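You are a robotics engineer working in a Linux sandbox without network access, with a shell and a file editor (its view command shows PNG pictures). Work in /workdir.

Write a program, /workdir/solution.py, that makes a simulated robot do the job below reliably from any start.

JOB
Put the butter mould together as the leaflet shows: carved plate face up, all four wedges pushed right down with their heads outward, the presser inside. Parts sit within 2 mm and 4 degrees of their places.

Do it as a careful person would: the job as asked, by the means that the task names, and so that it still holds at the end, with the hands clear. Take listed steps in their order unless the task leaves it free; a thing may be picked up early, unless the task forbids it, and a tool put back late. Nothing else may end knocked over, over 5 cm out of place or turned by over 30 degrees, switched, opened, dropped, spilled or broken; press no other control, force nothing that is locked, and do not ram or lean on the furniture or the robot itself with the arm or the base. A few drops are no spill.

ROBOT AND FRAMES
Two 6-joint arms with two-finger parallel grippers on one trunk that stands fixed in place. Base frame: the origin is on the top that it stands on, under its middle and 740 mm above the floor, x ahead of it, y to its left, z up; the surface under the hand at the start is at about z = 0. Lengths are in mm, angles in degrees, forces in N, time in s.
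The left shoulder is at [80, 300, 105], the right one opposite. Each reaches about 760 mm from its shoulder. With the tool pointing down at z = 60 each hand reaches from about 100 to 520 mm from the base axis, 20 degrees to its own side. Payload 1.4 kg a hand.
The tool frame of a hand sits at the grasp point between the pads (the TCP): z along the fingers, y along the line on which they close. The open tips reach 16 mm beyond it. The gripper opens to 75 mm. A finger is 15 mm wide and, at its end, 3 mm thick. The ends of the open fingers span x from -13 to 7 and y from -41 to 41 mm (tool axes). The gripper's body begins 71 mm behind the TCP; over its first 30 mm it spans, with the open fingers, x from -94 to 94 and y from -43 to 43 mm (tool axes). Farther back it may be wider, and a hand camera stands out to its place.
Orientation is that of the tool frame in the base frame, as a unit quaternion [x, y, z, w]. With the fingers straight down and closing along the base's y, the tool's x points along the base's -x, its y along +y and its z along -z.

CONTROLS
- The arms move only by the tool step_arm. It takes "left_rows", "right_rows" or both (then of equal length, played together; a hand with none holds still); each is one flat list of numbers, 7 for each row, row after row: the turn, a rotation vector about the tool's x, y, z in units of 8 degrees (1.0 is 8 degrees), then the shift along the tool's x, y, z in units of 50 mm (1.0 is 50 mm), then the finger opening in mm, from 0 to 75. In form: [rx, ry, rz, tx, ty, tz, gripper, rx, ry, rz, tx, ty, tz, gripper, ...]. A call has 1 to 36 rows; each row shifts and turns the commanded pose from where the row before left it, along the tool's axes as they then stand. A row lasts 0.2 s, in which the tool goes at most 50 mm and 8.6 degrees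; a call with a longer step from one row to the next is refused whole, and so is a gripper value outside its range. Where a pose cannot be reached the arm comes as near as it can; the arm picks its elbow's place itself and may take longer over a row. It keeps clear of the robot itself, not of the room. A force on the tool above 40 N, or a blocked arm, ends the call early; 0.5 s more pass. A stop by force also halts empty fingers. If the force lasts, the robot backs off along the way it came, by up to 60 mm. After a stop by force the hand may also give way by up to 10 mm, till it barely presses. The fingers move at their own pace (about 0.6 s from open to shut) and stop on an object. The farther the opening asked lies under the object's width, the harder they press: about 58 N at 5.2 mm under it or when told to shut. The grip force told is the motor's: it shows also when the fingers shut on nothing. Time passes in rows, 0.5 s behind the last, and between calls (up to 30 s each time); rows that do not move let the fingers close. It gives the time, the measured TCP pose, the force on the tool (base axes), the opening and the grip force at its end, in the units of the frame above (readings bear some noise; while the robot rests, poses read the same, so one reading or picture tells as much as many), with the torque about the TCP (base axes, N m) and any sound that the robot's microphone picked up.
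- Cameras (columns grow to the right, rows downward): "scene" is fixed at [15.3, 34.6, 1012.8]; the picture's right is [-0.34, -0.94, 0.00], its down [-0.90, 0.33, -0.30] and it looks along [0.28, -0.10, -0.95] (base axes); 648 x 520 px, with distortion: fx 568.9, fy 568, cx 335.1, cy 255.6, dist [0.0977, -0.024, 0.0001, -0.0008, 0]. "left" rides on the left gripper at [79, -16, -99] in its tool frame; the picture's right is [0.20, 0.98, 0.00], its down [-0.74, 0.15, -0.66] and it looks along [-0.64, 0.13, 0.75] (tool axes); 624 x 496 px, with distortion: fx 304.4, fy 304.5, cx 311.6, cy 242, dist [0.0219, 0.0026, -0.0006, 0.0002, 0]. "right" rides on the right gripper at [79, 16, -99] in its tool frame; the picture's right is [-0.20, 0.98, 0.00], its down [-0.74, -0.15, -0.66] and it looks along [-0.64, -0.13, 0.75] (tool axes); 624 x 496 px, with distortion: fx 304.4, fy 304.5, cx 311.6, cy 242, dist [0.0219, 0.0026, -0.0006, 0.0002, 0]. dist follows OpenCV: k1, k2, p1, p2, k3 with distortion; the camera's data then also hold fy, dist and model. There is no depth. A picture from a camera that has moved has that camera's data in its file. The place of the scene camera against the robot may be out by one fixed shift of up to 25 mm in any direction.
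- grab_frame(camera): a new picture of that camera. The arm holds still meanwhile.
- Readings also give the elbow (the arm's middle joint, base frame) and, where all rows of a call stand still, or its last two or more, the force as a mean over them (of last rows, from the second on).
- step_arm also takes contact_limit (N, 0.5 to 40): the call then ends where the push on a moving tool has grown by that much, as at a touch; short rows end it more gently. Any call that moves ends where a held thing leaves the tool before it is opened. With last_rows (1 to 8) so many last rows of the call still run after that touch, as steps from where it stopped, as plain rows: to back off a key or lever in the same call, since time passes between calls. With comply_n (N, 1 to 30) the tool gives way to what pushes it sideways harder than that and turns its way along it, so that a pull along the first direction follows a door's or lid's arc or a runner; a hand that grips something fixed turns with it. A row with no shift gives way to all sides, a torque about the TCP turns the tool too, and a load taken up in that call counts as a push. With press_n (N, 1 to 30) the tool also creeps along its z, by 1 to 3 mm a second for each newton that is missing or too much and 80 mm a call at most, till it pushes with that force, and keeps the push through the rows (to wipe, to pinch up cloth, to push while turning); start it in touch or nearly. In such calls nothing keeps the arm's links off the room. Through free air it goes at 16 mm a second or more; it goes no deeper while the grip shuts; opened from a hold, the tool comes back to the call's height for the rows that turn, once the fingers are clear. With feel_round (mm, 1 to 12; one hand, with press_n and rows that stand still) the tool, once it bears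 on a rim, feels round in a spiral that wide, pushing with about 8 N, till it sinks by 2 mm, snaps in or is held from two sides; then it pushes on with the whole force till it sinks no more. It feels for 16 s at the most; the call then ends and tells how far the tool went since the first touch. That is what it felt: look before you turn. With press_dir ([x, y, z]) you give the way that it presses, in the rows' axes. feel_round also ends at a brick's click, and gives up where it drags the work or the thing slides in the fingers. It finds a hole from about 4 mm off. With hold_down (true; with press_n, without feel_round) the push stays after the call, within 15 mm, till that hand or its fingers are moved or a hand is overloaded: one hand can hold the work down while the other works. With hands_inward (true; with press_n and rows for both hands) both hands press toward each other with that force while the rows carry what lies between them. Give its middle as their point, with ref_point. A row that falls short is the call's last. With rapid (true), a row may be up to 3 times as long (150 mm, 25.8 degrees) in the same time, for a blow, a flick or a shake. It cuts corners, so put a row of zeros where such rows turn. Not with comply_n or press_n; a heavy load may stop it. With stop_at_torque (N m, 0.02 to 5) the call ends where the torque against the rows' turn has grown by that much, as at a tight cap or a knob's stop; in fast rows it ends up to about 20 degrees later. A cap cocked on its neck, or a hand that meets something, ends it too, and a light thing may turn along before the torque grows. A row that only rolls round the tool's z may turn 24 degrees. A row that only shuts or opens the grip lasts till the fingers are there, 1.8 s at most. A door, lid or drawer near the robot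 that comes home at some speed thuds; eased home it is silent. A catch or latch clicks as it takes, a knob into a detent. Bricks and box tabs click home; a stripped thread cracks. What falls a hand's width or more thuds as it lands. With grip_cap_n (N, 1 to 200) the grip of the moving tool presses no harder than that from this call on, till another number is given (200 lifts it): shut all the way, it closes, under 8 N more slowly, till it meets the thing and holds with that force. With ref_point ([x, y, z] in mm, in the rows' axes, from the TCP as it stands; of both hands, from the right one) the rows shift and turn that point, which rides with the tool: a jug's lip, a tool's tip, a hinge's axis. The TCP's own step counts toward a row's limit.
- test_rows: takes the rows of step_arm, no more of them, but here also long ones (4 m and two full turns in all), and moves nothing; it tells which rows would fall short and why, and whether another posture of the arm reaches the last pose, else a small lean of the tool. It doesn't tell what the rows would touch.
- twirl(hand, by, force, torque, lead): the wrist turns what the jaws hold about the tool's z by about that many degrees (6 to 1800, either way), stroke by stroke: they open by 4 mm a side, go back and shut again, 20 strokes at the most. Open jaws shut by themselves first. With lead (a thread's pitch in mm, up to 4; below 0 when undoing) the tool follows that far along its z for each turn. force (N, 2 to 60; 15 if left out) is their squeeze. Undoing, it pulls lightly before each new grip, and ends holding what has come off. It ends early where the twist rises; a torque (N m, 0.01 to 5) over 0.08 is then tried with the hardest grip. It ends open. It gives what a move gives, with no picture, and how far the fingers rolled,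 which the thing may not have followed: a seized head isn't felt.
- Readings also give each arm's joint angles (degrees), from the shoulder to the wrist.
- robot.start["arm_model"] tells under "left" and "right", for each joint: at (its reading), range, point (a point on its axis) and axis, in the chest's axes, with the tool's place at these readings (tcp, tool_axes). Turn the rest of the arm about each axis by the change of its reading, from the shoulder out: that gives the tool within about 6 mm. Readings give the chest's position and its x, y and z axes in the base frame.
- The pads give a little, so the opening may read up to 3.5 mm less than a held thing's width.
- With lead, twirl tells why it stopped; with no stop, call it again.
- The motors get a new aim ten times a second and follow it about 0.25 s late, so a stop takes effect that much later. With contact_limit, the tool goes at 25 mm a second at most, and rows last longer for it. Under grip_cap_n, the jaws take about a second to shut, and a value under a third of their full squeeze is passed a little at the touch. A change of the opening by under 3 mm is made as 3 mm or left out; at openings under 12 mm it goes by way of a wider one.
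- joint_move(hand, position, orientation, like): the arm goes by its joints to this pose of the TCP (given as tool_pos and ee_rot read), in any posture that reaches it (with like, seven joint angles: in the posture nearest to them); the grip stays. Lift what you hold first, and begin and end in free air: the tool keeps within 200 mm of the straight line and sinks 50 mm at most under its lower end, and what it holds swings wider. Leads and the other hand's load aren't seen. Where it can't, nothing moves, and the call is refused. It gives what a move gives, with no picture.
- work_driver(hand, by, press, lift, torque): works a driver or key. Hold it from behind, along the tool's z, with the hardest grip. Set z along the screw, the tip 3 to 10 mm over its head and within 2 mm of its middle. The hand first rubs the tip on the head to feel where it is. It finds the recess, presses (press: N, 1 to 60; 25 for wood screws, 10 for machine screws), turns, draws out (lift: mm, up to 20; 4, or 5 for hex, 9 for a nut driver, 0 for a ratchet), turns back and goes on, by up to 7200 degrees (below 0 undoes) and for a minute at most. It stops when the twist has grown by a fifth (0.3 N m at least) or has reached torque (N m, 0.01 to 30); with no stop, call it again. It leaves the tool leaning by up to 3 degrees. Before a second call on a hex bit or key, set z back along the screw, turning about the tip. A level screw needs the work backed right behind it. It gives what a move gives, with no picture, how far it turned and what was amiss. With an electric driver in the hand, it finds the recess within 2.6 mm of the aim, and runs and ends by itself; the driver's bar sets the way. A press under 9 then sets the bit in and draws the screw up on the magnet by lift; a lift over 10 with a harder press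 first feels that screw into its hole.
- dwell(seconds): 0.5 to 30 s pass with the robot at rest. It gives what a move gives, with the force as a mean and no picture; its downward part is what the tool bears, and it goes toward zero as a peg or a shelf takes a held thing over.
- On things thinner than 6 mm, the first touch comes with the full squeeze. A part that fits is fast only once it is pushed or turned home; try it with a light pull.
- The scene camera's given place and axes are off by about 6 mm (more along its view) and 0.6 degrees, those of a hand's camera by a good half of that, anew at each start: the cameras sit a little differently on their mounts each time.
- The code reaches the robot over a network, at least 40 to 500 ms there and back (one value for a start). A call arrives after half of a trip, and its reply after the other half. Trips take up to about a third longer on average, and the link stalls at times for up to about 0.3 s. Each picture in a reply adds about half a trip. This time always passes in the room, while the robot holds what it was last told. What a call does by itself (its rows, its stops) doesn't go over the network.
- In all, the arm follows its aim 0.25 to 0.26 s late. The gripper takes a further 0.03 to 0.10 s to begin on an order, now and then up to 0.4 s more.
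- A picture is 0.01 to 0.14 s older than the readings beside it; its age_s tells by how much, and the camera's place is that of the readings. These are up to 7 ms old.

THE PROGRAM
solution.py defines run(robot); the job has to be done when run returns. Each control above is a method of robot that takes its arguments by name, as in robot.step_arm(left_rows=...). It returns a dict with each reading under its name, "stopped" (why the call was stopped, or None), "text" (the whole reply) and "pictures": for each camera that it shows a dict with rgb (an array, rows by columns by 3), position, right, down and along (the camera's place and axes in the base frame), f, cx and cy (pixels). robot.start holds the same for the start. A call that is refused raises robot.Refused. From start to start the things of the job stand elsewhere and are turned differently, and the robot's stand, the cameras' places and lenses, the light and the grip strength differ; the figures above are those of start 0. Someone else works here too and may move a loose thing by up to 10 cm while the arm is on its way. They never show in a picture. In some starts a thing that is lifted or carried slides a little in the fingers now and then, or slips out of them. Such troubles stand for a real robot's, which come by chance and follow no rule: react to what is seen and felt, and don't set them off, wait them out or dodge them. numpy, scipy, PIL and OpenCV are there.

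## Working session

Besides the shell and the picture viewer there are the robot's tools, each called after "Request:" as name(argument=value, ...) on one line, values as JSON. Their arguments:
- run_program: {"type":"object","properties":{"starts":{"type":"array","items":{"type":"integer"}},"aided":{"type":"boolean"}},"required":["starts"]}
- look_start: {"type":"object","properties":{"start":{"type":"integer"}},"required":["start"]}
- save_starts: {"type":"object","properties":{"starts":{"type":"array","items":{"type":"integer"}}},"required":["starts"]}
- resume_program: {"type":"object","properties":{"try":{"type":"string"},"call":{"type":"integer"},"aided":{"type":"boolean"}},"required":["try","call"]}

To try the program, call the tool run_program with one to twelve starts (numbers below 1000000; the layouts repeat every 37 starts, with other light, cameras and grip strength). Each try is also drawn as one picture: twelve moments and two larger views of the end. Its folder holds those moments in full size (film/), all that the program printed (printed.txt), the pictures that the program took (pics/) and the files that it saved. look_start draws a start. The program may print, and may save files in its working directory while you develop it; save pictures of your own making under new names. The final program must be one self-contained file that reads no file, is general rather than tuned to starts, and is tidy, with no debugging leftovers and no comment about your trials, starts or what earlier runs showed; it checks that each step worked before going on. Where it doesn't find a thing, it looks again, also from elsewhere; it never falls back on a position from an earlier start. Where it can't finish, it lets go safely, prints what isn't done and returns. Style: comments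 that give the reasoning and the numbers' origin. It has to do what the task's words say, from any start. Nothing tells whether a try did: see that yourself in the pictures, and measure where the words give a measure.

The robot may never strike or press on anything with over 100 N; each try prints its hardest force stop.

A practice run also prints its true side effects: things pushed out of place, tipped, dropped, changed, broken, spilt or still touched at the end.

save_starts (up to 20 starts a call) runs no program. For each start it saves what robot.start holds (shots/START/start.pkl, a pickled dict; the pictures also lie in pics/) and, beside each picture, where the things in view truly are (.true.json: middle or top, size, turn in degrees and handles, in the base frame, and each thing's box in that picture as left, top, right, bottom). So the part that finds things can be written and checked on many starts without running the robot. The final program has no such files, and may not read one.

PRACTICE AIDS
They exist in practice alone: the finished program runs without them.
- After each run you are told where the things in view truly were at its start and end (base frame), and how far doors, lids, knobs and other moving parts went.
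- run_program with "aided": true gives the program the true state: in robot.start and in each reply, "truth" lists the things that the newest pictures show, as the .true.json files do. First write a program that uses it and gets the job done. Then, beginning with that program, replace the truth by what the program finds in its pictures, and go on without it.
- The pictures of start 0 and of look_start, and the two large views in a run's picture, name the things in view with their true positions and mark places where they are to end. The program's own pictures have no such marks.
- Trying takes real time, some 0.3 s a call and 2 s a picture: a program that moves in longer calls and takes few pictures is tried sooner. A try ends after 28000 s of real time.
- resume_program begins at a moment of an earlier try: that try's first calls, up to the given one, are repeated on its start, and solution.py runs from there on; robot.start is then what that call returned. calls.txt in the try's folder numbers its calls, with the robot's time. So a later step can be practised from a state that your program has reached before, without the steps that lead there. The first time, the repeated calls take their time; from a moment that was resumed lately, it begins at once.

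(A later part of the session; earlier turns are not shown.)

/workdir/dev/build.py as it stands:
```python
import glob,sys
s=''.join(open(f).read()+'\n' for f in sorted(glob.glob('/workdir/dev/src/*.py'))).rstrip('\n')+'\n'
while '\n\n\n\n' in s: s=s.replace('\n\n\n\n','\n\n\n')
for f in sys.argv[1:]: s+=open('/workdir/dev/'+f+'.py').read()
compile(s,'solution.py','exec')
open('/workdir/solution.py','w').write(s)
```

```bash
cd /workdir; cat dev/src/60_bench.py
```

```text
# ---------------------------------------------------------------------------
# The bench: two hands, the things, looking at them and getting past them
# ---------------------------------------------------------------------------

STOCK = {"board": 1, "plate": 1, "side": 2, "end": 2, "wedge": 4, "presser": 1, "block": 1, "rack": 1}
PARKED = np.array([40.0, -30.0, 95.0, 85.0, 0.0, 0.0])  # folded over its foot and swung aside (left arm)
# The leaflet and the walls stand beyond the work, so no hand swings about farther out than this.
AHEAD, ASIDE = 490.0, 640.0
# Shares of a thing's edges that are found where they are expected. A right
# pose gives about 0.85, and a wrong one seldom more than 0.4.
SURE, GOOD, FAIR, SEEN = 0.9, 0.72, 0.65, 0.58
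# More doubt to try where a thing may have been nudged, sit askew on its seat, or have slid between the pads.
NUDGED = [np.array([8, 8, 0, 0, 0, 3])]
ASKEW = [np.array([4, 4, 6, 5, 5, 4])]
SLID = [np.array([3, 0.3, 3, 0.5, 4, 0.5]), np.array([10, 0.5, 10, 1, 15, 1])]
# The fingers fill a picture's lower middle, so what is looked at goes above or beside them (degrees, cost).
AIMS = [(21, 0, 0), (14, 25, 6), (14, -25, 6), (28, 0, 12)]
# First what the parked arms hide from the scene camera, then the middle of the work space, then all round it.
SURVEY = [(280, 400), (280, -400), (330, 0), (420, 250), (420, -250), (280, 600), (260, -560), (540, 0), (160, 0),
          (500, 450), (480, -450), (720, 0)]


def flat(mm, degrees):
    """The doubt about a thing that lies on something level."""
    return np.array([mm, mm, 0, 0, 0, degrees])


def parked(hand):
    return PARKED * [SIGN[hand.side], 1, 1, 1, 1, 1]


def trespasses(hand, points):
    """Whether points of a hand come where the other arm parks."""
    return bool(np.any((points[:, 0] < 275) & (SIGN[hand.side] * points[:, 1] < -250)))


def in_free_air(hand, points):
    return points[:, 0].max() < AHEAD and np.abs(points[:, 1]).max() < ASIDE and STAND.depth(points).min() > 15 \
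        and not trespasses(hand, points)


class ThingFit(Fit):
    """The fit of some things, or else of the fingers, to a picture of a hand's camera."""

    def __init__(self, view, hand, fitted=(), around=()):
        self.belief, self.things = hand.belief, [*fitted, *(thing for thing in around if thing not in fitted)]
        hands = list(dict.fromkeys([hand, *(thing.parent for thing in self.things if thing.held)]))
        keys = [hand.mount, *dict.fromkeys([*fitted, *(thing.root for thing in fitted)])]
        keys += [key for h in hands for key in (h.offsets, h.slack) if fitted]
        self.gain = self.belief.whiten(keys)
        items = [Item(thing.solid, thing in fitted) for thing in self.things]
        items += [Item(solid, not fitted and solid is not BODY, False, 1.2) for _ in hands for solid in GRIPPER]

        def poses_of(x):
            values = self.belief.tried(keys, self.gain @ x)
            poses = [thing.pose(values) for thing in self.things] + [T for h in hands for T in h.gripper(values)]
            return [inv(hand.camera(values)) @ poses]

        super().__init__([view], items, poses_of, self.gain.shape[1])

    def tally(self, things=None):
        """How many edge points of these things, or of all, were found, and how many are in sight."""
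        chosen = slice(None) if things is None else [self.things.index(thing) for thing in things]
        return self.found[chosen].sum(), self.count[chosen].sum()

    def share(self, things=None):
        found, count = self.tally(things)
        return found / max(count, 1)

    def merit(self):
        found, count = self.tally()
        return found - (count - found)

    def accept(self):
        self.belief.absorb(self.gain, self.x, self.information)


class Bench:
    def __init__(self, robot):
        self.robot, self.belief = robot, Belief()
        self.values = self.belief.values
        self.hands = [Hand(robot, side, self.belief) for side in SIGN]
        self.things = [self.belief.enrol(Thing(kind, self.values)) for kind, n in STOCK.items() for _ in range(n)]
        self.board, self.block, self.rack = (self.all(kind)[0] for kind in ("board", "block", "rack"))
        self.in_vain = []   # the camera poses from which a close look showed nothing
        self.random = np.random.default_rng(0)
        for part, pose in zip(self.all("side") + self.all("end"), PLACES_IN_RACK):
            self.put(part, self.rack, pose, np.array([2, 0.7, 0.2, 1, 0.1, 0.5]))
        for part, pose in zip(self.all("wedge"), PLACES_IN_BLOCK):
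            self.put(part, self.block, pose, np.array([1, 0.5, 0.5, 1, 1.5, 1.5]))
        for hand in self.hands:
            # The open fingers' outlines show how the camera sits on the hand.
            fit = ThingFit(hand.lens, hand).search().polish()
            if fit.share() > SEEN:
                fit.accept()

    def all(self, kind):
        return [thing for thing in self.things if thing.kind == kind]

    def group(self, head):
        """A thing with all that stands in or on it."""
        return [thing for thing in self.things if head in (thing, thing.parent)]

    def put(self, thing, parent, pose, spread):
        thing.parent = parent
        if isinstance(parent, Thing):
            thing.home = parent, pose
        self.belief.declare(thing, pose, spread)

    # -- looking ------------------------------------------------------------

    def in_view(self, view, hand):
        eye = inv(hand.camera())
        found = []
        for thing in self.things:
            if thing.known:
                points = apply(eye @ thing.pose(), thing.solid.points[::5])
                if np.any((points[:, 2] > 30) & view.shows(view.project(points), -30)):
                    found.append(thing)
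        return found

    def look(self, hand, doubtful=(), view=None, patient=False):
        """Takes a picture and corrects what is known.

        Returns for each thing whether it is where it was expected, as far as the
        picture tells. A loose thing that plainly is not, is forgotten, unless the look is patient.
        """
        view = view or hand.picture()
        things, groups, verdicts = self.in_view(view, hand), {}, {}
        for thing in things:
            groups.setdefault(thing if thing in doubtful else thing.root, []).append(thing)
        for head in groups:
            if head.root is head:
                self.belief.loosen(head, np.full(6, 0.15) if head.held else flat(0.2, 0.05))

        def note(fit, head):
            for thing in groups[head]:
                found, count = fit.tally([thing])
                if count >= 25 and not 0.3 < found / count < 0.5:
                    verdicts[thing] = bool(found / count >= 0.5)
            found, count = fit.tally(groups[head])
            verdicts.pop(head, None)
            if count >= (25 if fit.share(groups[head]) > SEEN else 50):
                verdicts[head] = bool(fit.share(groups[head]) > SEEN)

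        # What stands where it was shows where the camera is; the rest is then sought one by one.
        steady = [head for head in groups if not head.held and head not in doubtful]
        while steady:
            fit = ThingFit(view, hand, [thing for head in steady for thing in groups[head]], things).search().polish()
            poor = [head for head in steady if fit.share(groups[head]) < GOOD and fit.tally(groups[head])[1] >= 10]
            if not poor:
                if fit.tally()[0] >= 25:
                    fit.accept()
                    for head in steady:
                        note(fit, head)
                break
            steady = [head for head in steady if head not in poor]
        for head in sorted(groups, key=lambda thing: thing.root is not thing or thing.held):
            if head not in steady:
                note(self.follow_up(view, hand, head, groups[head], things), head)
        for head in groups:
            if head.parent is None and verdicts.get(head) is False and not patient:
                head.forget()
        return verdicts

    def follow_up(self, view, hand, head, group, things):
        """Fits a group where it is expected, then with more doubt; that must fit clearly better to count."""
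        before, best = self.belief.state(), None
        for doubt in [np.zeros(6), *(SLID if head.held else ASKEW if head.parent else NUDGED)]:
            self.belief.restore(before)
            self.belief.loosen(head, doubt)
            fit = ThingFit(view, hand, group, things).search()
            fit = (fit.search(6) if doubt.any() else fit).polish()
            if best is None or fit.merit() > best.merit() + max(20, 0.15 * best.tally()[1]):
                best, state = fit, self.belief.state()
            if best.share() > SURE or best.tally()[1] < 25:
                break
        self.belief.restore(before)
        if best.share() > SEEN and best.tally()[1] >= 25:
            self.belief.restore(state)
            best.accept()
        return best

    def sight(self, hand, q, thing):
        """How many edge points of a thing and its parts a hand would see from these joint angles."""
        now, hand.q = hand.q, q
        fit = ThingFit(hand.lens, hand, self.group(thing), self.group(hand.load))
        edges, hand.q = Edges(hand.lens, fit.items, fit.poses[0], 3), now
        return len(edges.points)

    # -- searching ----------------------------------------------------------

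    def missing(self):
        return [thing for thing in self.things if thing.root is thing and not thing.known]

    def view_point(self, point, distance, slant=0, used=()):
        """Brings a camera to look at a point from about that far and that slant, unlike the cameras in used.

        Returns its hand, if one can.
        """
        ways = np.array(list(itertools.product(range(0, 360, 30), range(0, 65, 10), range(0, 360, 20),
                                               (0.85, 1.0, 1.3, 1.7, 2.2))))
        eyes = np.tile(np.eye(4), (len(ways), 1, 1))
        eyes[:, :3, :3] = Rotation.from_euler("ZYZ", ways[:, :3], degrees=True).as_matrix()
        eyes[:, :3, 3] = (*point, 30) + eyes[:, :3, 2] * distance * ways[:, 3:]
        alike = sum(np.exp(15 * (eyes[:, :3, 2] @ unit(camera[:3, 3] - (*point, 30)) - 1)) for camera in used)
        options = []
        for hand, (up, aside, penalty) in itertools.product([hand for hand in self.hands if not hand.load], AIMS):
            tools = eyes @ DOWN @ inv(self.values[hand.mount] @ rx(up) @ ry(aside))
            joints, rooms = hand.joints(tools)
            costs = (np.abs(ways[:, 1] - slant) + 60 * np.abs(ways[:, 3] - 1) + np.abs(joints[:, 4:]).sum(1) / 15
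                     + norm(point - foot_of(hand.side)[:2]) / 15 + 100 * alike + penalty)
            options += [(costs[k], hand, tools[k], joints[k]) for k in np.flatnonzero(rooms > 4)]
        points, safe = {hand: self.moving_points(hand) for hand in self.hands}, self.safe_height()
        for _, hand, tool, q in sorted(options, key=lambda option: option[0]):
            there = apply(tool, points[hand])
            if there[:, 2].min() > safe and in_free_air(hand, there):
                self.park(self.other(hand))
                hand.opening = 0.0
                self.cross(hand, q, settle=True)
                return hand
        return None

    def likely_places(self, view, hand, low=(120, -700), high=(820, 780)):
        """(score, thing, pose) for the missing things in a picture of a hand or of the scene, the best first."""
        if hand:
            self.look(hand, view=view)
            known = ThingFit(view, hand, around=self.in_view(view, hand))
            wood = WoodMap(view, hand.camera(), known.items, known.poses[0], low, high)
        else:
            # The scene camera may be out by 25 mm, so the known things get a wide berth.
            known = [thing for thing in self.things if thing.known]
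            wood = WoodMap(view, view.given, [Item(thing.solid, grow=15.0) for thing in known],
                           [inv(view.given) @ thing.pose() for thing in known], low, high)
        places = []
        for root in self.missing():
            group = self.group(root)
            for rest in RESTS[root.kind]:
                poses = [thing.pose({**self.values, root: rest}) for thing in group]
                places += [(score, root, pose @ rest)
                           for score, pose in wood.places([thing.solid for thing in group], poses, 4)]
        return sorted(places, key=lambda place: -place[0])

    def identify(self, point, size, slant):
        """Looks closely at a point and takes the missing thing that fits best there, if any does."""
        hand = self.view_point(point, 210 + 1.4 * size, slant, self.in_vain[-4:])
        if not hand:
            return
        view = hand.picture()
        places = self.likely_places(view, hand, point - 70, point + 70)
        before, best, state = self.belief.state(), None, None
        for score, root, pose in places:
            if score > max(1.35, places[0][0] - 0.3) and root.kind not in TOPPLING:
                # Till the arm's errors are known, the place may be some centimetres off.
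                self.belief.declare(root, pose, flat(40, 8))
                things = self.in_view(view, hand)
                fit = ThingFit(view, hand, [thing for thing in things if thing.root is root], things)
                fit.search(12).search(6).search(3).polish()
                # Plate and presser have the same outline, but only the plate is carved.
                right_kind = root.kind not in ("plate", "presser") or \
                    looks_carved(view, fit.poses[0][0]) == (root.kind == "plate")
                # From some sides the edges of the thin plate run together.
                enough = FAIR if root.kind == "plate" else GOOD
                if right_kind and fit.share() > enough and (best is None or fit.merit() > best.merit()):
                    best, state = fit, self.belief.state()
                self.belief.restore(before)
        if best:
            self.belief.restore(state)
            best.accept()
        else:
            self.in_vain.append(hand.camera())

    def hunt(self, point):
        """Looks at a point from four sides, and finds the parts that have fallen or been knocked askew there."""
        shots = []
        for _ in range(4):
            if hand := self.view_point(point, 300, 25, [shot.camera for shot in shots]):
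                view = hand.picture()
                self.look(hand, view=view, patient=True)
                shots.append(Shot(view, hand.camera(), hand.gripper()))
        if len(shots) > 1:
            self.sort_out(shots, point)

    def sort_out(self, shots, point):
        """Tries the lost parts where they last stood and where the shots' edges suggest, and takes the best fits."""
        def around(*but):
            return [thing for thing in self.obstacles(but) if norm(thing.pose()[:2, 3] - point) < 300]

        def has_room(part, pose):
            # The block's shape lacks its slots.
            ignore = [self.block] if part.kind == "wedge" and pose[2, 2] > 0.97 else []
            core = apply(pose, part.solid.core)
            return self.clearance(core, ignore, 0.0) > -2 and core[:, 2].min() > -4

        for part in around():
            pinned = part.kind in HOLDERS or part.kind == "plate" and part.parent is self.board and part.seat
            if not pinned and norm(part.pose()[:2, 3] - point) < 130:
                fit = StereoFit(shots, part.solid, part.pose(), around(part))
                if fit.count[0] > 100 and (fit.share < SEEN or not part.solid.covers(part.pose(), fit.pose, 4)):
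                    part.forget()
        while lost := [part for part in self.missing() if part.kind not in HOLDERS and part.last_place is not None]:
            fits = []
            for part in {part.kind: part for part in lost}.values():
                poses = [like.home[0].pose() @ like.home[1] for like in lost
                         if like.kind == part.kind and like.home and like.home[0].known]
                for pose in EdgeSpace(shots, around(), point, part.kind == "wedge").poses(part.solid)[:400]:
                    if len(poses) < 12 and not any(part.solid.covers(other, pose, 5) for other in poses) \
                            and has_room(part, pose):
                        poses.append(pose)
                fits += [(StereoFit(shots, part.solid, pose, around()), part) for pose in poses]
            fits = [(fit, part) for fit, part in fits
                    if fit.share > FAIR and fit.count[0] > 100 and has_room(part, fit.pose)]
            if not fits:
                return
            fit, part = max(fits, key=lambda pair: pair[0].merit)
            self.lay(part, self.right_way_up(part, fit.pose, shots))

    @staticmethod
    def right_way_up(part, pose, shots):
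        """A side or the plate has the same outline upside down."""
        if part.kind not in ("side", "plate"):
            return pose
        # A side that has toppled has its foot nearer to where it stood.
        flip = shift(*part.solid.middle) @ rx(180) @ shift(*-part.solid.middle)
        up, down = sorted((pose, pose @ flip), key=lambda T: norm(T[:2, 3] - part.last_place) - 200 * T[2, 2])
        blank = part.kind == "plate" and not any(looks_carved(shot.view, inv(shot.camera) @ up) for shot in shots)
        return down if blank else up

    def lay(self, part, pose):
        """Takes a part to be at about this pose: in or on a holder, flat on the table, or leaning."""
        middle, lowest = apply(pose, part.solid.middle), apply(pose, part.solid.corners)[:, 2].min()
        for holder in self.obstacles():
            over = apply(inv(holder.pose()), middle)
            if holder.kind in HOLDERS and holder.solid.depth(np.array([*over[:2], 2])) < 0:
                return self.put(part, holder, inv(holder.pose()) @ pose, np.full(6, 1.5))
        for rest, half in itertools.product(RESTS[part.kind], (0,) if part.kind == "wedge" else (0, 180)):
            spot = pose @ rz(half) @ inv(rest)
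            if lowest < 5 and spot[2, 2] > 0.995:
                level = rz(yaw_of(spot)) @ rest
                level[:2, 3] += (middle - apply(level, part.solid.middle))[:2]
                return self.put(part, None, level, flat(2, 2))
        return self.put(part, None, shift(z=-lowest * (lowest < 5)) @ pose, np.full(6, 1.5))

    def search(self, wanted):
        """Finds the things whose places are not known; it is a setback if a wanted one stays lost.

        A part that was lost is hunted for where it was last. Then the scene camera, and the hands from here
        and there, give leads. A thing in full view scores about 1.8; a second round, from lower down, takes
        up weaker leads for the wanted things.
        """
        points = [thing.last_place for thing in self.missing() if thing.last_place is not None]
        for sought, slant, enough, kinds in ((self.things, 0, 1.6, TOPPLING),
                                             (wanted, 30, 1.42, (*TOPPLING, "plate", "presser"))):
            for thing in sought:
                if not thing.known and thing.root.kind in kinds and thing.last_place is not None:
                    self.hunt(thing.last_place)
            # No two rounds look from the same places.
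            for point in [None, *points, *SURVEY + self.random.uniform(-30, 30, 2)]:
                if all(thing.known for thing in sought):
                    return
                tried = []
                for score, root, pose in self.leads(point, slant):
                    lead = apply(pose, root.solid.middle)[:2]
                    if score > enough and not root.known and all(norm(lead - other) > 80 for other in tried) \
                            and self.clearance(np.array([[*lead, 5]])) > 5:
                        tried.append(lead)
                        if root.kind in TOPPLING:
                            self.hunt(lead)
                        else:
                            self.identify(lead, root.solid.radius, slant + 25)
        for thing in wanted:
            if not thing.known:
                raise Setback(f"the {thing.root.kind} is nowhere to be seen")

    def leads(self, point, slant):
        """Likely places round a point, or all over the table as the scene camera shows it."""
        if point is None:
            for hand in self.hands:
                self.park(hand)
            return self.likely_places(View(self.robot.grab_frame(camera="scene")["pictures"]["scene"]), None)
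        hand = self.view_point(point, 400, slant)
        return self.likely_places(hand.picture(), hand) if hand else []

    # -- keeping clear ------------------------------------------------------

    def other(self, hand):
        return self.hands[hand is self.hands[0]]

    def obstacles(self, ignore=()):
        return [thing for thing in self.things if thing.known and not thing.root.held and thing not in ignore]

    def clearance(self, points, ignore=(), far=40.0):
        """The least distance of points from the things that are not held, up to far."""
        least = far
        for solid, pose in [(STAND, np.eye(4)), *((thing.solid, thing.pose()) for thing in self.obstacles(ignore))]:
            local = apply(inv(pose), points)
            near = local[np.all((local > solid.corners.min(0) - least) & (local < solid.corners.max(0) + least), -1)]
            if len(near):
                least = min(least, solid.depth(near).min())
        return least

    def safe_height(self):
        """20 mm over the tallest thing; a seated wedge, at 95 mm, is taller than any loose part."""
        return 20 + max([95, *(apply(thing.pose(), thing.solid.corners)[:, 2].max() for thing in self.obstacles())])

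    def moving_points(self, hand):
        """Points on a hand and on what it carries, in the tool's frame."""
        carried = self.group(hand.load) if hand.load else []
        return np.vstack([hand.points(hand.gap if hand.load else max(hand.gap, hand.opening))]
                         + [apply(inv(hand.pose()) @ thing.pose(), thing.solid.points[::3]) for thing in carried])

    def way_up(self, hand, tool):
        """The joints' path straight up from a pose, till the hand and its load are over everything."""
        path, points, safe = [], self.moving_points(hand), self.safe_height()
        for height in np.arange(0, 400, 8.0):
            q = hand.lifted(tool, height)
            if q is None:
                break
            path.append(q)
            if apply(hand.pose(q=q), points)[:, 2].min() > safe:
                break
        if not path:
            raise Setback("out of reach")
        return path

    def cross(self, hand, goal, settle=False):
        """Lifts the hand and takes it to these joint angles, folding the arm as far as a safe swing needs."""
        up, points, safe = self.way_up(hand, hand.pose()), self.moving_points(hand), self.safe_height()
        start = up[-1]
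        short = np.abs(goal - start).max() < 12
        for fold in np.arange(0, 1.01, 0.1):
            a, b = (q + fold * (PARKED - q) * [0, 1, 1, 1, 0, 0] for q in (start, goal))
            swept = np.vstack([apply(hand.pose(q=q), points) for q in np.linspace(a, b, 12)])
            if short or (swept[:, 2].min() > safe - 5 and in_free_air(hand, swept)):
                break
        legs = [np.linspace(p, q, int(np.abs(q - p).max() / 3) + 2) for p, q in ((start, a), (a, b), (b, goal))]
        hand.follow(np.vstack([up, *legs]), settle=settle)

    def park(self, hand):
        if np.abs(hand.q - parked(hand)).max() > 5:
            self.cross(hand, parked(hand))

    def go_above(self, hand, tool):
        """Takes the hand to a safe height over a pose, with the other one out of its way."""
        self.park(self.other(hand))
        self.cross(hand, self.way_up(hand, tool)[-1], settle=True)
```

```bash
cd /workdir; cat dev/src/50_hand.py dev/src/40_world.py
```

```text
# ---------------------------------------------------------------------------
# One arm. Poses outside this class are true poses; the robot's readings
# differ from them by joint offsets, which the pictures reveal.
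# ---------------------------------------------------------------------------

# The readings are "mostly 2 to 6 degrees" off, most of it in the wrist.
OFFSET_SPREAD = np.array([1.0, 1.5, 2.0, 2.5, 2.5, 4.0])
# What the offsets leave unexplained: backlash and bending (mm, degrees).
SLACK_SPREAD = np.array([2.0, 2.0, 2.0, 0.7, 0.7, 0.7])
# A hand camera sits off its given place by a good half of 6 mm and 0.6 degrees.
MOUNT_SPREAD = np.array([2.0, 2.0, 4.0, 0.35, 0.35, 0.35])
# mm in a row of 0.2 s; the robot allows 50 mm and 8.6 degrees.
FAST, SLOW, CREEP = 42.0, 10.0, 2.5
MOST_TURN = 7.5
OVER = 34.0   # so far short of a grip, the fingertips are still clear of the part
# Degrees for each joint, a little more than its friction holds back; the signs
# make the joints' effects on the tool nearly cancel.
SHAKE = np.array([0.7, 1.1, -1.1, 1.0, -1.0, -0.8])
DYING_AWAY = (-0.88, 0.72, -0.58, 0.47, -0.38, 0.28, -0.16, 0.0)


def way_off(tool):
    """The direction nearest to straight up in which open fingers slide off what is between them."""
    return unit(np.array([0, 0, 1.001]) - tool[2, 1] * tool[:3, 1])


class Hand:
    def __init__(self, robot, side, belief):
        self.robot, self.side, self.belief, self.values = robot, side, belief, belief.values
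        self.note(robot.start)
        self.aim, self.opening = self.q.copy(), 75.0
        self.load, self.load_gap = None, 0.0
        self.droop = np.zeros(6)   # how far the aim must lie beyond the joints, through weight
        self.q_seen = self.q.copy()
        self.lens = View(robot.start["pictures"][side])
        self.given_mount = inv(forward(side, self.q)) @ self.lens.given
        self.offsets, self.slack, self.mount = map(belief.enrol, (Offsets(), Unknown(), Unknown()))
        belief.declare(self.offsets, np.zeros(6), OFFSET_SPREAD)
        belief.declare(self.slack, np.eye(4), SLACK_SPREAD)
        belief.declare(self.mount, self.given_mount, MOUNT_SPREAD)
        # The offsets are such that the fingertips are only "some millimetres" off.
        gain = belief.whiten([self.offsets])
        slopes = np.array([forward(side, self.q + 0.01 * column)[:3, 3] - forward(side, self.q)[:3, 3]
                           for column in gain[belief.slots[self.offsets]].T]).T / 0.01
        belief.absorb(gain, np.zeros(6), np.eye(6) + slopes.T @ slopes / 6.0 ** 2)

    def note(self, reply):
        read = shift(*reply[self.side + "_tool_pos"])
        read[:3, :3] = Rotation.from_quat(reply[self.side + "_ee_rot"]).as_matrix()
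        self.q, self.gap = inverse(self.side, read)[0], reply[self.side + "_finger_gap"]

    def pose(self, values=None, q=None):
        values = values or self.values
        return forward(self.side, (self.q if q is None else q) + values[self.offsets]) @ values[self.slack]

    def camera(self, values=None):
        return self.pose(values) @ (values or self.values)[self.mount]

    def gripper(self, values=None):
        """The poses of the solids in GRIPPER."""
        return self.pose(values) @ [shift(y=-self.gap / 2), shift(y=self.gap / 2), np.eye(4)]

    def joints(self, tools):
        return inverse(self.side, tools @ inv(self.values[self.slack]), self.values[self.offsets])

    def points(self, opening):
        """Points on the fingers, the body, the wrist motor and the camera, in the tool's frame."""
        return np.vstack([HAND_POINTS * (1, SIGN[self.side], 1),
                          *((FINGER_POINTS + (0, opening / 2, 0)) * (1, sign, 1) for sign in BOTH)])

    def picture(self):
        """A new picture; its place also tells how far the joints have crept since the last reading."""
        view = View(self.robot.grab_frame(camera=self.side)["pictures"][self.side])
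        self.q = inverse(self.side, view.given @ inv(self.given_mount))[0]
        keep = 0.95 * np.exp(-np.abs(self.q - self.q_seen).max() / 50)
        self.values[self.slack] = pose_of(keep * vector_of(self.values[self.slack]))
        self.belief.fade(self.slack, keep, SLACK_SPREAD * np.sqrt(1 - keep ** 2))
        self.q_seen = self.q.copy()
        return view

    def play(self, aims):
        """Gives the joints these aims, one for each row."""
        for first in range(0, len(aims), 36):
            rows, before = [], self.aim
            for aim in aims[first:first + 36]:
                step = vector_of(inv(forward(self.side, self.aim)) @ forward(self.side, aim))
                rows += [*step[3:] / 8, *step[:3] / 50, self.opening]
                self.aim = aim
            try:
                reply = self.robot.step_arm(**{self.side + "_rows": [float(x) for x in rows]})
            except self.robot.Refused as reason:
                self.aim = before
                raise Setback(str(reason)) from reason
            self.note(reply)
            short = [key for key in reply if "out of reach" in key]
            if reply["stopped"] or short:
                self.aim = self.q.copy()
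            if self.load and self.gap < 0.6 * self.load_gap:
                part, self.load = self.load, None
                part.forget()
                # The stop comes about two rows after the slip.
                row = max(np.abs(np.array(aims) - self.q).max(1).argmin() - 2, 0)
                part.last_place += (self.pose(q=aims[row]) - self.pose())[:2, 3]
                raise Setback(f"the {part.kind} has slipped out of the fingers")
            if reply["stopped"] or short:
                raise Setback(reply["stopped"] or short[0])

    def follow(self, path, speed=FAST, shaking=False, settle=False):
        """Moves the joints along a closely sampled path, easing in and out.

        Friction leaves the tool up to 3 mm off its aim. A light shaking on the
        way, or one that dies away at the end (settle), brings that to 0.4 mm.
        """
        path = np.vstack([self.aim, np.array(path) + self.droop])
        tools = [forward(self.side, q) for q in path]
        steps = np.array([vector_of(inv(a) @ b) for a, b in zip(tools, tools[1:])])
        lengths = np.maximum(np.linalg.norm(steps[:, :3], axis=1) / speed,
                             np.linalg.norm(steps[:, 3:], axis=1) / min(MOST_TURN, speed / 2))
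        along = np.r_[0, np.cumsum(lengths + 1e-6)]
        for count in itertools.count(1):
            pace = np.minimum(np.minimum(np.arange(count) + 1, count - np.arange(count)) * SLOW / speed, 1)
            if pace.sum() >= along[-1]:
                break
        marks = np.cumsum(pace) / pace.sum() * along[-1]
        aims = np.array([np.interp(marks, along, column) for column in path.T]).T
        if shaking:
            aims[:-1] += 0.45 * np.outer((-1) ** np.arange(count - 1), SHAKE)
        if settle:
            aims = np.vstack([aims, aims[-1] + np.outer(DYING_AWAY, SHAKE)])
        self.play(np.clip(aims, LOWEST + 0.3, HIGHEST - 0.3))
        if settle:
            self.droop += 0.7 * (np.clip(self.aim - self.q, -2, 2) - self.droop)

    def line(self, *goals):
        """The joints' path for straight moves of the tool through these poses."""
        path, here = [], self.pose(q=self.aim - self.droop)
        for goal in goals:
            step = vector_of(inv(here) @ goal)
            count = int(max(norm(step[:3]) / 8, norm(step[3:]) / 3)) + 1
            path += [here @ pose_of(step * k / count) for k in range(1, count + 1)]
            here = goal
        q, room = self.joints(np.array(path))
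        if room.min() < -1:
            raise Setback("out of reach")
        return q

    def move(self, *goals, speed=SLOW, **how):
        self.follow(self.line(*goals), speed, **how)

    def grip(self, opening):
        self.opening = opening
        self.play([self.aim])

    def relax(self):
        """Takes the aim back to where the tool stands, so that it no longer pushes."""
        self.follow([self.q], SLOW)

    def lifted(self, tool, height):
        """The joints for the tool raised by so much, leaning outward as little as the arm's reach allows."""
        q, room = self.joints(tool)
        about = shift(*tool[:3, 3]) @ rz(q[0])
        first = min(height, OVER)
        leaning = shift(*first * way_off(tool)) @ shift(z=height - first) @ about @ LEANS @ inv(about) @ tool
        joints, rooms = self.joints(leaning)
        good = np.flatnonzero(rooms > min(3.0, room - 0.5))
        return joints[good[0]] if len(good) else None

    def sink(self, tool, height, settle=False):
        """Comes down from above till the hand is that high over a pose."""
        above = norm((self.pose() - tool)[:3, 3])
        path = [self.lifted(tool, h) for h in np.linspace(above, height, int(abs(above - height) / 8) + 2)]
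        if path[-1] is None:
            raise Setback("out of reach")
        self.follow([q for q in path if q is not None], 2 * SLOW, settle=settle)


LEANS = np.array([ry(-angle) for angle in np.arange(0, 75, 0.5)])

# ---------------------------------------------------------------------------
# What is known: the arms' errors and the things' places, in one Kalman filter
# ---------------------------------------------------------------------------


class Setback(Exception):
    """A step did not work; it may be tried again."""


class Unknown:
    """Six numbers that pictures correct. This one is a pose, corrected in its own frame."""

    def moved(self, value, delta):
        return value @ pose_of(delta)


class Offsets(Unknown):
    def moved(self, value, delta):
        return value + delta


class Thing(Unknown):
    """A thing with its pose in its parent's frame: the table (None), another thing or a hand."""

    def __init__(self, kind, values):
        self.kind, self.solid, self.values = kind, SHAPES[kind], values
        self.parent, self.seat, self.grip = None, None, None
        self.last_place = None   # where to look first when it has gone
        self.taken_from = None   # where it stood when it was first taken
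        self.home = None         # the holder in which it last stood, and its pose there

    @property
    def root(self):
        return self.parent.root if isinstance(self.parent, Thing) else self

    @property
    def known(self):
        return self.root in self.values

    @property
    def held(self):
        return isinstance(self.parent, Hand)

    @property
    def fallen(self):
        return self.pose()[2, 2] < 0.95   # leaning by more than the 18 degrees that a slot allows

    def moved(self, value, delta):
        # A held thing shifts and turns about the pads, and a loose one on the table.
        if self.held:
            return pose_of(delta) @ value
        if self.parent is None:
            return shift(*value[:3, 3]) @ pose_of(delta) @ shift(*-value[:3, 3]) @ value
        return value @ pose_of(delta)

    def pose(self, values=None):
        values = values or self.values
        if self not in values:
            raise Setback(f"the {self.kind} is not where it was")
        return values[self] if self.parent is None else self.parent.pose(values) @ values[self]

    def forget(self):
        self.last_place = self.pose()[:2, 3]
        self.parent = self.seat = None
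        del self.values[self]


class Belief:
    """The values of all unknowns, and their joint covariance."""

    def __init__(self):
        self.values, self.slots, self.covariance = {}, {}, np.zeros((0, 0))

    def enrol(self, key):
        self.slots[key] = len(self.covariance) + np.arange(6)
        self.covariance = np.pad(self.covariance, (0, 6))
        return key

    def declare(self, key, value, spread):
        """Starts afresh with this value, give or take spread."""
        self.values[key] = value
        self.fade(key, 0.0, spread)

    def fade(self, key, keep, spread):
        """Keeps that share of the unknown's error and adds new doubt to it."""
        slot = self.slots[key]
        self.covariance[slot] *= keep
        self.covariance[:, slot] *= keep
        self.covariance[slot, slot] += np.square(spread)

    def loosen(self, key, spread):
        self.fade(key, 1.0, spread)

    def whiten(self, keys):
        """A matrix that turns independent unit errors in these keys into errors of all unknowns."""
        slots = np.concatenate([self.slots[key] for key in keys])
        variances, axes = np.linalg.eigh(self.covariance[np.ix_(slots, slots)])
        counts = variances > 1e-4
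        return self.covariance[:, slots] @ (axes[:, counts] / np.sqrt(variances[counts]))

    def tried(self, keys, delta):
        return {**self.values, **{key: key.moved(self.values[key], delta[self.slots[key]]) for key in keys}}

    def absorb(self, gain, x, information):
        self.values.update(self.tried(list(self.values), gain @ x))
        self.covariance -= gain @ (np.eye(len(x)) - np.linalg.inv(information)) @ gain.T

    def state(self):
        return dict(self.values), self.covariance.copy()

    def restore(self, state):
        self.values.clear()
        self.values.update(state[0])
        self.covariance = state[1].copy()
```

```bash
cd /workdir; python3 dev/build.py; cat dev/ed.py; cat /tmp/b.py; cat dev/state.py; awk 'length>120 {print FILENAME": "FNR": "length}' dev/src/*.py
```

```text
def P(f): return f if f.startswith('/') else '/workdir/dev/'+f if f.startswith('src/') or f=='debug.py' else '/workdir/dev/src/'+f
def sub(f,a,b,n=1):
    f=P(f); s=open(f).read()
    if a not in s: print('NOT FOUND',f,a[:70]); return
    open(f,'w').write(s.replace(a,b,n))
def between(f,a,b,new):
    f=P(f); s=open(f).read()
    if a not in s or (b and b not in s[s.index(a):]): print('NOT FOUND',f,a[:60],'...',b); open('/tmp/unapplied.txt','a').write(new); return
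    i=s.index(a); j=s.index(b,i) if b else len(s); open(f,'w').write(s[:i]+new+s[j:])
import sys; sys.path.insert(0,'/workdir/dev')
from state import *
b,hand,steps=bench_at('024_start31',175)
w=[t for t in b.all('wedge') if t.parent is None][0]
g=min(PICKS['wedge'],key=lambda g:norm(vector_of(g.pose)-[5.27,-13.95,27.22,-74.4,-70.46,-64.22]))
T=w.pose()@g.pose; L=hand.points(24); P=apply(T,L)
pr(vector_of(inv(T)@hand.pose()))
for t in b.obstacles():
    d=t.solid.depth(apply(inv(t.pose()),P)); k=d.argmin()
    if d[k]<25: pr(t.kind,round(d[k],1),L[k],P[k])
b,hand,steps=bench_at('024_start6',len(pickle.load(open('/workdir/runs/024_start6/log.pkl','rb')))-1)
for part in b.all('end'):
    if not part.known or part.seat: continue
    pr(part.kind, part.parent and part.parent.kind, vector_of(part.pose()), part.fallen, part.pose()[:3,:3])
    grips=PICKS['end']; c=strain(b,part,[part.pose()],grips); out=[]; lifted=strain(b,part,[shift(z=18)@part.pose()],grips)
    for h,g in zip(*np.nonzero(np.isfinite(c))):
        T=part.pose()@grips[g].pose; P=apply(T,b.hands[h].points(grips[g].opening)); P=np.vstack([P+k*way_off(T) for k in (0,8,18,30)])
        out.append((round(b.clearance(P,[],6.),1),round(P[:,2].min(),1),round(b.clearance(P,[t for t in b.things if t is not part],6.),1),h,grips[g].width,vector_of(grips[g].pose)[:3].round(),round(np.degrees(np.arccos(-T[2,2]))),round(T[2,1],2),round(lifted[h,g],1)))
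    out.sort(key=lambda t:-min(t[0],t[1]+1.5)); pr(len(out))
    for o in out[:14]: pr('     ',*o)
import sys; sys.path.insert(0,'/workdir/dev')
from sim import *
def bench_at(run,n):
    """A bench with the things as the log of a run has them at look n."""
    S=int(run.split('start')[1]); log=pickle.load(open(f'/workdir/runs/{run}/log.pkl','rb')); L=log[n]
    b=bench_for(S%37); steps=mould_seats(b.board)
    for h in b.hands:
        prev=[l for l in log[:n+1] if l['side']==h.side]
        if prev: b.values[h.offsets]=prev[-1]['offsets']; b.values[h.mount]=prev[-1]['mount']
        h.q=parked(h)
    hand=b.hands[L['side']=='right']; hand.q=L['q']; hand.gap=L['gap']; b.values[hand.slack]=np.eye(4)
    b.values[hand.slack]=inv(hand.pose())@L['camera']@inv(L['mount'])
    for t in b.things: t.parent=None; b.values.pop(t,None)
    todo=sorted(L['things'],key=lambda t:t[0] not in HOLDERS)
    for k,T,held in todo:
        t=[t for t in b.all(k) if not t.known][0]
        if held: b.put(t,hand,inv(hand.pose())@T,0); hand.load=t
        elif k in HOLDERS: b.put(t,None,T,0)
        else:
            b.lay(t,T)
            for seats in steps:
                for s in seats:
                    if s.kind==k and any(Plan(0,None,t,None,s,p).done() for p in s.poses): t.seat=s
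    return b,hand,steps
dev/src/80_job.py: 348: 121
```

```bash
cd /workdir; cat dev/src/10_geometry.py dev/src/15_shapes.py dev/src/20_kinematics.py
```

```text
import itertools

import cv2
import numpy as np
from scipy.spatial import ConvexHull, cKDTree
from scipy.spatial.transform import Rotation

# ---------------------------------------------------------------------------
# Poses: 4 x 4 matrices; lengths in mm, angles in degrees
# ---------------------------------------------------------------------------


def shift(x=0.0, y=0.0, z=0.0):
    T = np.eye(4)
    T[:3, 3] = x, y, z
    return T


def turn(axis, angle):
    """A turn about the x, y or z axis (axis 0, 1 or 2)."""
    c, s = np.cos(np.radians(angle)), np.sin(np.radians(angle))
    i, j = (axis + 1) % 3, (axis + 2) % 3
    T = np.eye(4)
    T[i, i], T[i, j], T[j, i], T[j, j] = c, -s, s, c
    return T


def rx(angle):
    return turn(0, angle)


def ry(angle):
    return turn(1, angle)


def rz(angle):
    return turn(2, angle)


def inv(T):
    out = np.eye(4)
    out[:3, :3] = T[:3, :3].T
    out[:3, 3] = -T[:3, :3].T @ T[:3, 3]
    return out


def apply(T, points):
    return np.asarray(points, float) @ T[:3, :3].T + T[:3, 3]


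def pose_of(vector):
    """The pose for [shift x, y, z, rotation vector x, y, z]."""
    T = shift(*vector[:3])
    T[:3, :3] = cv2.Rodrigues(np.radians(np.array(vector[3:], float)))[0]
    return T


def vector_of(T):
    return np.r_[T[:3, 3], Rotation.from_matrix(T[:3, :3]).as_rotvec(degrees=True)]


def yaw_of(T):
    return np.degrees(np.arctan2(T[1, 0], T[0, 0]))


def norm(v):
    return float(np.linalg.norm(v))


def unit(v):
    return v / (np.linalg.norm(v, axis=-1, keepdims=True) + 1e-12)


# ---------------------------------------------------------------------------
# Solids: unions of convex pieces, with sample points along their edges
# ---------------------------------------------------------------------------


def box(x0, x1, y0, y1, z0, z1):
    return np.array(list(itertools.product((x0, x1), (y0, y1), (z0, z1))), float)


def prism(outline_xz, y0, y1):
    return np.array([(x, y, z) for x, z in outline_xz for y in (y0, y1)], float)


def lathe(profile_rz, x=0.0, sides=20):
    angles = np.arange(sides) * 2 * np.pi / sides
    return np.array([(x + r * np.cos(a), r * np.sin(a), z) for r, z in profile_rz for a in angles])


class Solid:
    """A shape that can be drawn into a picture and tested for collisions.

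    marks are lines drawn on a face that looks up, such as the rim of a hole.
    """

    def __init__(self, pieces, marks=(), step=3.0, edges=True):
        self.pieces = pieces
        self.corners = np.vstack(pieces)
        self.middle = (self.corners.min(0) + self.corners.max(0)) / 2
        self.radius = np.linalg.norm(self.corners - self.middle, axis=1).max()
        hulls = [ConvexHull(piece) for piece in pieces]
        self.planes = [np.unique(hull.equations.round(5), axis=0) for hull in hulls]
        if edges:
            self._sample_edges(hulls, marks, step)

    def depth(self, points):
        """Distance from the surface (a lower bound near corners); negative inside."""
        return np.min([(points @ p[:, :3].T + p[:, 3]).max(-1) for p in self.planes], axis=0)

    def covers(self, pose, other, within):
        """Whether the solid at another pose takes up the same space, to within so many mm."""
        return self.depth(apply(inv(pose) @ other, self.corners)).max() < within

    def first_hit(self, eye, rays, grow=0.0):
        """The least t > 0 at which eye + t * ray enters the solid, else infinity."""
        first = np.full(len(rays), np.inf)
        along = rays @ (self.middle - eye)
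        reach = (self.middle - eye) @ (self.middle - eye) - (self.radius + 2 * grow + 1) ** 2
        near = np.flatnonzero(along * np.abs(along) >= reach * (rays * rays).sum(1)) if reach > 0 \
            else np.arange(len(rays))
        if len(near):
            for planes in self.planes:
                rate = planes[:, :3] @ rays[near].T
                rate[np.abs(rate) < 1e-9] = 1e-9
                t = (grow - planes[:, :3] @ eye - planes[:, 3])[:, None] / rate
                enter = np.where(rate < 0, t, 0).max(0)
                leave = np.where(rate > 0, t, np.inf).min(0)
                first[near] = np.minimum(first[near], np.where(enter < leave, enter, np.inf))
        return first

    def _sample_edges(self, hulls, marks, step):
        ends, share, offset = [], [], 0
        for piece, hull in zip(self.pieces, hulls):
            for i, neighbours in enumerate(hull.neighbors):
                for k, j in enumerate(neighbours):
                    if j > i and hull.equations[i, :3] @ hull.equations[j, :3] < 0.9999:
                        a, b = np.delete(hull.simplices[i], k)
                        count = max(1, round(norm(piece[a] - piece[b]) / step))
                        ends += [(offset + a, offset + b)] * count
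                        share += list((np.arange(count) + 0.5) / count)
            offset += len(piece)
        ends, share = np.array(ends), np.array(share)[:, None]
        a, b = self.corners[ends[:, 0]], self.corners[ends[:, 1]]
        points, tangents = a + (b - a) * share, unit(b - a)
        # A small ring round each point shows the faces that meet there in the
        # whole solid; where pieces merely join, half of the ring is inside.
        u = unit(np.cross(tangents, [0.3, 0.5, 0.81]))
        v = np.cross(tangents, u)

        def spoke(angle):
            return np.cos(angle)[..., None] * u + np.sin(angle)[..., None] * v

        count = 120
        inside = np.array([self.depth(points + 0.1 * spoke(np.array(k * 2 * np.pi / count))) < 1e-3
                           for k in range(count)])
        begins, stops = inside & ~np.roll(inside, 1, 0), ~inside & np.roll(inside, 1, 0)
        bend = 180 - inside.sum(0) * 360 / count
        keep = (begins.sum(0) == 1) & (np.abs(bend) > 5)
        _, first = np.unique(points.round(1), axis=0, return_index=True)
        keep &= np.isin(np.arange(len(points)), first)
        face_a = spoke((begins.argmax(0) - 0.5) * 2 * np.pi / count - np.pi / 2)
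        face_b = spoke((stops.argmax(0) - 0.5) * 2 * np.pi / count + np.pi / 2)
        columns = [points[keep], tangents[keep], face_a[keep], face_b[keep], bend[keep]]
        for line in marks:
            line = np.array(line, float)
            up = np.tile([0.0, 0.0, 1.0], (len(line) - 1, 1))
            more = [(line[1:] + line[:-1]) / 2, unit(line[1:] - line[:-1]), up, up, np.full(len(up), -90.0)]
            columns = [np.concatenate(pair) for pair in zip(columns, more)]
        self.points, self.tangents, self.face_a, self.face_b, self.bend = columns
        self.core = (self.points - 3.4 * (self.face_a + self.face_b))[self.bend > 80][::2]   # 3.4 mm under the skin

# ---------------------------------------------------------------------------
# The shapes, as measured in close pictures. A part's x runs along it and its
# origin is the middle of its underside; a wedge's origin is the tip of its
# straight back, and its head stands out toward +x.
# ---------------------------------------------------------------------------

BOTH = (-1, 1)
BOARD_TOP, GROOVE_FLOOR, PLATE_TOP = 16.0, 11.0, 27.0
SIDE_Y = 36.5        # the middle of the grooves and of the mortises
SHOULDER_X = 70.0    # where a side's tenons begin
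TENON_TOP = 47.2
RACK_FLOOR, RACK_SLOTS = 8.0, (-78, -26, 26, 78)
PLACES_IN_RACK = [shift(x, 0, RACK_FLOOR) @ rz(90) for x in RACK_SLOTS]  # the sides, then the ends
PLACES_IN_BLOCK = [shift(x, 0, 6) @ ry(1) for x in (-64.5, -26.5, 11.5, 49.5)]


def circle(x, radius, z):
    return [(x + radius * np.cos(a), radius * np.sin(a), z) for a in np.linspace(0, 2 * np.pi, 13)]


def board_shape():
    pieces = [box(-135, 135, -62, 62, 0, GROOVE_FLOOR), box(-70.7, 70.7, -28.4, 28.4, GROOVE_FLOOR, BOARD_TOP)]
    for s in BOTH:
        pieces += [box(s * 70.7, s * 135, -62, 62, GROOVE_FLOOR, BOARD_TOP),
                   box(-70.7, 70.7, s * 44.6, s * 62, GROOVE_FLOOR, BOARD_TOP),
                   lathe([(3, BOARD_TOP), (3, 20.5), (1.3, 24)], s * 52, 12)]
    return Solid(pieces)


def side_shape():
    pieces = [box(-SHOULDER_X, SHOULDER_X, -7.5, 7.5, 0, 70)]
    low, top = TENON_TOP - 24, TENON_TOP
    for s in BOTH:
        chamfer = box(s * 110, s * 110, -5, 5, low + 2.5, top - 2.5)[4:]
        pieces += [box(s * SHOULDER_X, s * 83.6, -7.5, 7.5, low, top),
                   box(s * 83.6, s * 97, 4, 7.5, low, top), box(s * 83.6, s * 97, -7.5, -4, low, top),
                   np.vstack([box(s * 97, s * 106.7, -7.5, 7.5, low, top), chamfer])]
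    return Solid(pieces)


def end_shape():
    low, top = 17.0, 42.5
    arch = [(s * x, z) for x, z in ((60, top), (60, 59.7), (45, 70.1), (22, 75.2)) for s in BOTH] + [(0, 76)]
    return Solid([box(-60, 60, -7, 7, 0, low), box(-28.4, 28.4, -7, 7, low, top), prism(arch, -7, 7)]
                 + [box(s * 44.6, s * 60, -7, 7, low, top) for s in BOTH])


def wedge_shape():
    return Solid([prism([(0, 0), (7.3, 0), (11.8, 37.8), (0, 37.8)], -3.5, 3.5),
                  prism([(0, 37.8), (19.6, 37.8), (19.6, 67.7), (15.4, 74), (0, 74)], -3.5, 3.5)], step=1.5)


def presser_shape():
    base = np.vstack([box(-67, 67, -26, 26, 0, 0)[::2], box(-69, 69, -28, 28, 2, 14)])
    return Solid([base, lathe([(13, 14), (10, 20.5)]), lathe([(10, 20.5), (10, 48.5)]),
                  lathe([(10, 48.5), (14, 59), (14, 80.5), (9, 83.5), (1, 84)])])


def rack_shape():
    return Solid([box(-95, 95, -55, 55, 0, RACK_FLOOR)]
                 + [box(x + s * 8.7, x + s * 15, -55, 55, RACK_FLOOR, 20) for x in RACK_SLOTS for s in BOTH])


SHAPES = {
    "board": board_shape(),
    "plate": Solid([box(-69, 69, -28, 28, 0, 11)], marks=[circle(s * 52, 4, 11) for s in BOTH]),
    "side": side_shape(),
    "end": end_shape(),
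    "wedge": wedge_shape(),
    "presser": presser_shape(),
    "block": Solid([box(-80, 80, -22, 22, 0, 30)]),
    "rack": rack_shape(),
}
# The ways in which a thing may lie on the table: upright, or fallen on its face.
RESTS = {kind: [np.eye(4)] for kind in SHAPES}
RESTS["side"].append(shift(0, 35, 7.5) @ rx(90))
RESTS["end"].append(shift(0, 38, 7) @ rx(90))
RESTS["wedge"] += [shift(0, 37 * s, 3.5) @ rx(90 * s) for s in BOTH]
HOLDERS, TOPPLING = ("board", "block", "rack"), ("side", "end", "wedge")
# The camera pole and the arms' feet.
STAND = Solid([box(-45, 45, -45, 45, 0, 1000)] + [lathe([(66, 0), (66, 150)], 60) + (0, s * 300, 0) for s in BOTH],
              edges=False)


def finger_shape(sign):
    """A finger in the tool's frame, with its pad at y = 0. Levels: z, near edge, far edge, pad, back."""
    levels = [(14, 6.7, -4, -0.3, 2.5), (1.2, 6.9, -17.4, 0.1, 4.6), (-13.2, 7.2, -28.6, 0.5, 7),
              (-43.3, 7.3, -52.1, 1.4, 19.4), (-54, 7.4, -60.5, 1.7, 23.8)]
    rings = [box(far, near, sign * pad, sign * back, z, z)[::2] for z, near, far, pad, back in levels]
    return Solid([np.vstack(pair) for pair in zip(rings, rings[1:])], step=1.5)


def grid(x0, x1, y0, y1, z0, z1, step=12):
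    """Points on the faces of a box."""
    axes = [np.linspace(a, b, int(np.ceil(abs(b - a) / step)) + 1) for a, b in ((x0, x1), (y0, y1), (z0, z1))]
    points = np.array(list(itertools.product(*axes)))
    return points[((points == (x0, y0, z0)) | (points == (x1, y1, z1))).any(1)]


FINGERS = {sign: finger_shape(sign) for sign in BOTH}
# What of the gripper's body may stand between its camera and the work.
BODY = Solid([box(-94, 12, -66, 66, -100, -54)], edges=False)
GRIPPER = [FINGERS[-1], FINGERS[1], BODY]
TIP = 16.0  # how far the fingertips reach beyond the TCP
# For keeping clear: a finger, and the left hand's body, wrist motor, camera and camera arm, 3 mm too large.
FINGER_POINTS = np.vstack([FINGERS[1].points[::3], box(-4, 7, 0, 3, TIP, TIP), grid(-62, 8, 2, 24, -62, -62)])
HAND_POINTS = np.vstack([grid(-97, 15, -46, 46, -101, -68), grid(-80, -8, -36, 36, -200, -101, 25),
                         grid(67, 110, -37, 3, -127, -80), grid(0, 70, -8, -8, -125, -125)])

# ---------------------------------------------------------------------------
# The arms' kinematics (lengths as robot.start["arm_model"] gives them)
# ---------------------------------------------------------------------------

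DOWN = np.diag([-1.0, 1.0, -1.0, 1.0])  # the tool with its fingers straight down
UPPER_ARM, FOREARM, WRIST = 264.0, (245.0, 0.0, 60.0), 74.0
WRIST_TO_TCP = (-44.0, 0.0, -166.25)
# Base turn, shoulder, elbow, wrist pitch, wrist swing, roll.
LOWEST = np.array([-148.0, -88.0, 2.0, -88.0, -88.0, -118.0])
HIGHEST = np.array([148.0, 118.0, 175.0, 88.0, 88.0, 118.0])
SIGN = {"left": 1, "right": -1}


def foot_of(side):
    return np.array([60.0, 300.0 * SIGN[side], 105.0])


def links(side, q):
    """The frames of shoulder, elbow, wrist pitch, wrist and tool."""
    shoulder = shift(*foot_of(side)) @ rz(q[0]) @ shift(20) @ ry(q[1])
    elbow = shoulder @ shift(0, 0, UPPER_ARM) @ ry(q[2] - 90)
    pitch = elbow @ shift(*FOREARM) @ ry(q[3] - 90)
    wrist = pitch @ shift(0, 0, -WRIST) @ rx(q[4]) @ rz(q[5])
    return shoulder, elbow, pitch, wrist, wrist @ shift(*WRIST_TO_TCP) @ DOWN


def forward(side, q):
    return links(side, q)[-1]


def inverse(side, tools, offsets=0.0):
    """Joint readings for one or many tool poses, and how far (degrees) they stay from any limit.

    offsets are what the true angles have beyond their readings.
    """
    axes = tools[..., :3, :3] @ DOWN[:3, :3]
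    x, y, z = np.moveaxis(tools[..., :3, 3] - axes @ WRIST_TO_TCP - foot_of(side), -1, 0)
    base = np.arctan2(y, x)
    c, s = np.cos(base)[..., None], np.sin(base)[..., None]
    ahead, across = c * axes[..., 0, :] + s * axes[..., 1, :], c * axes[..., 1, :] - s * axes[..., 0, :]
    pitch = np.arctan2(ahead[..., 2], axes[..., 2, 2])
    swing, roll = np.arcsin(np.clip(-across[..., 2], -1, 1)), np.arctan2(across[..., 0], across[..., 1])
    out, up = np.hypot(x, y) - 20 + WRIST * np.sin(pitch), z + WRIST * np.cos(pitch)
    span, forearm = np.hypot(out, up), np.hypot(FOREARM[0], FOREARM[2])
    bend = np.arccos(np.clip((span ** 2 - UPPER_ARM ** 2 - forearm ** 2) / (2 * UPPER_ARM * forearm), -1, 1))
    shoulder = np.arctan2(out, up) - np.arctan2(forearm * np.sin(bend), UPPER_ARM + forearm * np.cos(bend))
    elbow = bend + np.arctan2(FOREARM[2], FOREARM[0])
    q = np.degrees(np.stack([base, shoulder, elbow, pitch + np.pi - shoulder - elbow, swing, roll], -1))
    q = q - offsets
    # Toward the stretched arm, 3 mm of reach count as a degree.
    room = np.minimum(np.minimum(q - LOWEST, HIGHEST - q).min(-1), (UPPER_ARM + forearm - 2 - span) / 3)
    return q, room
```

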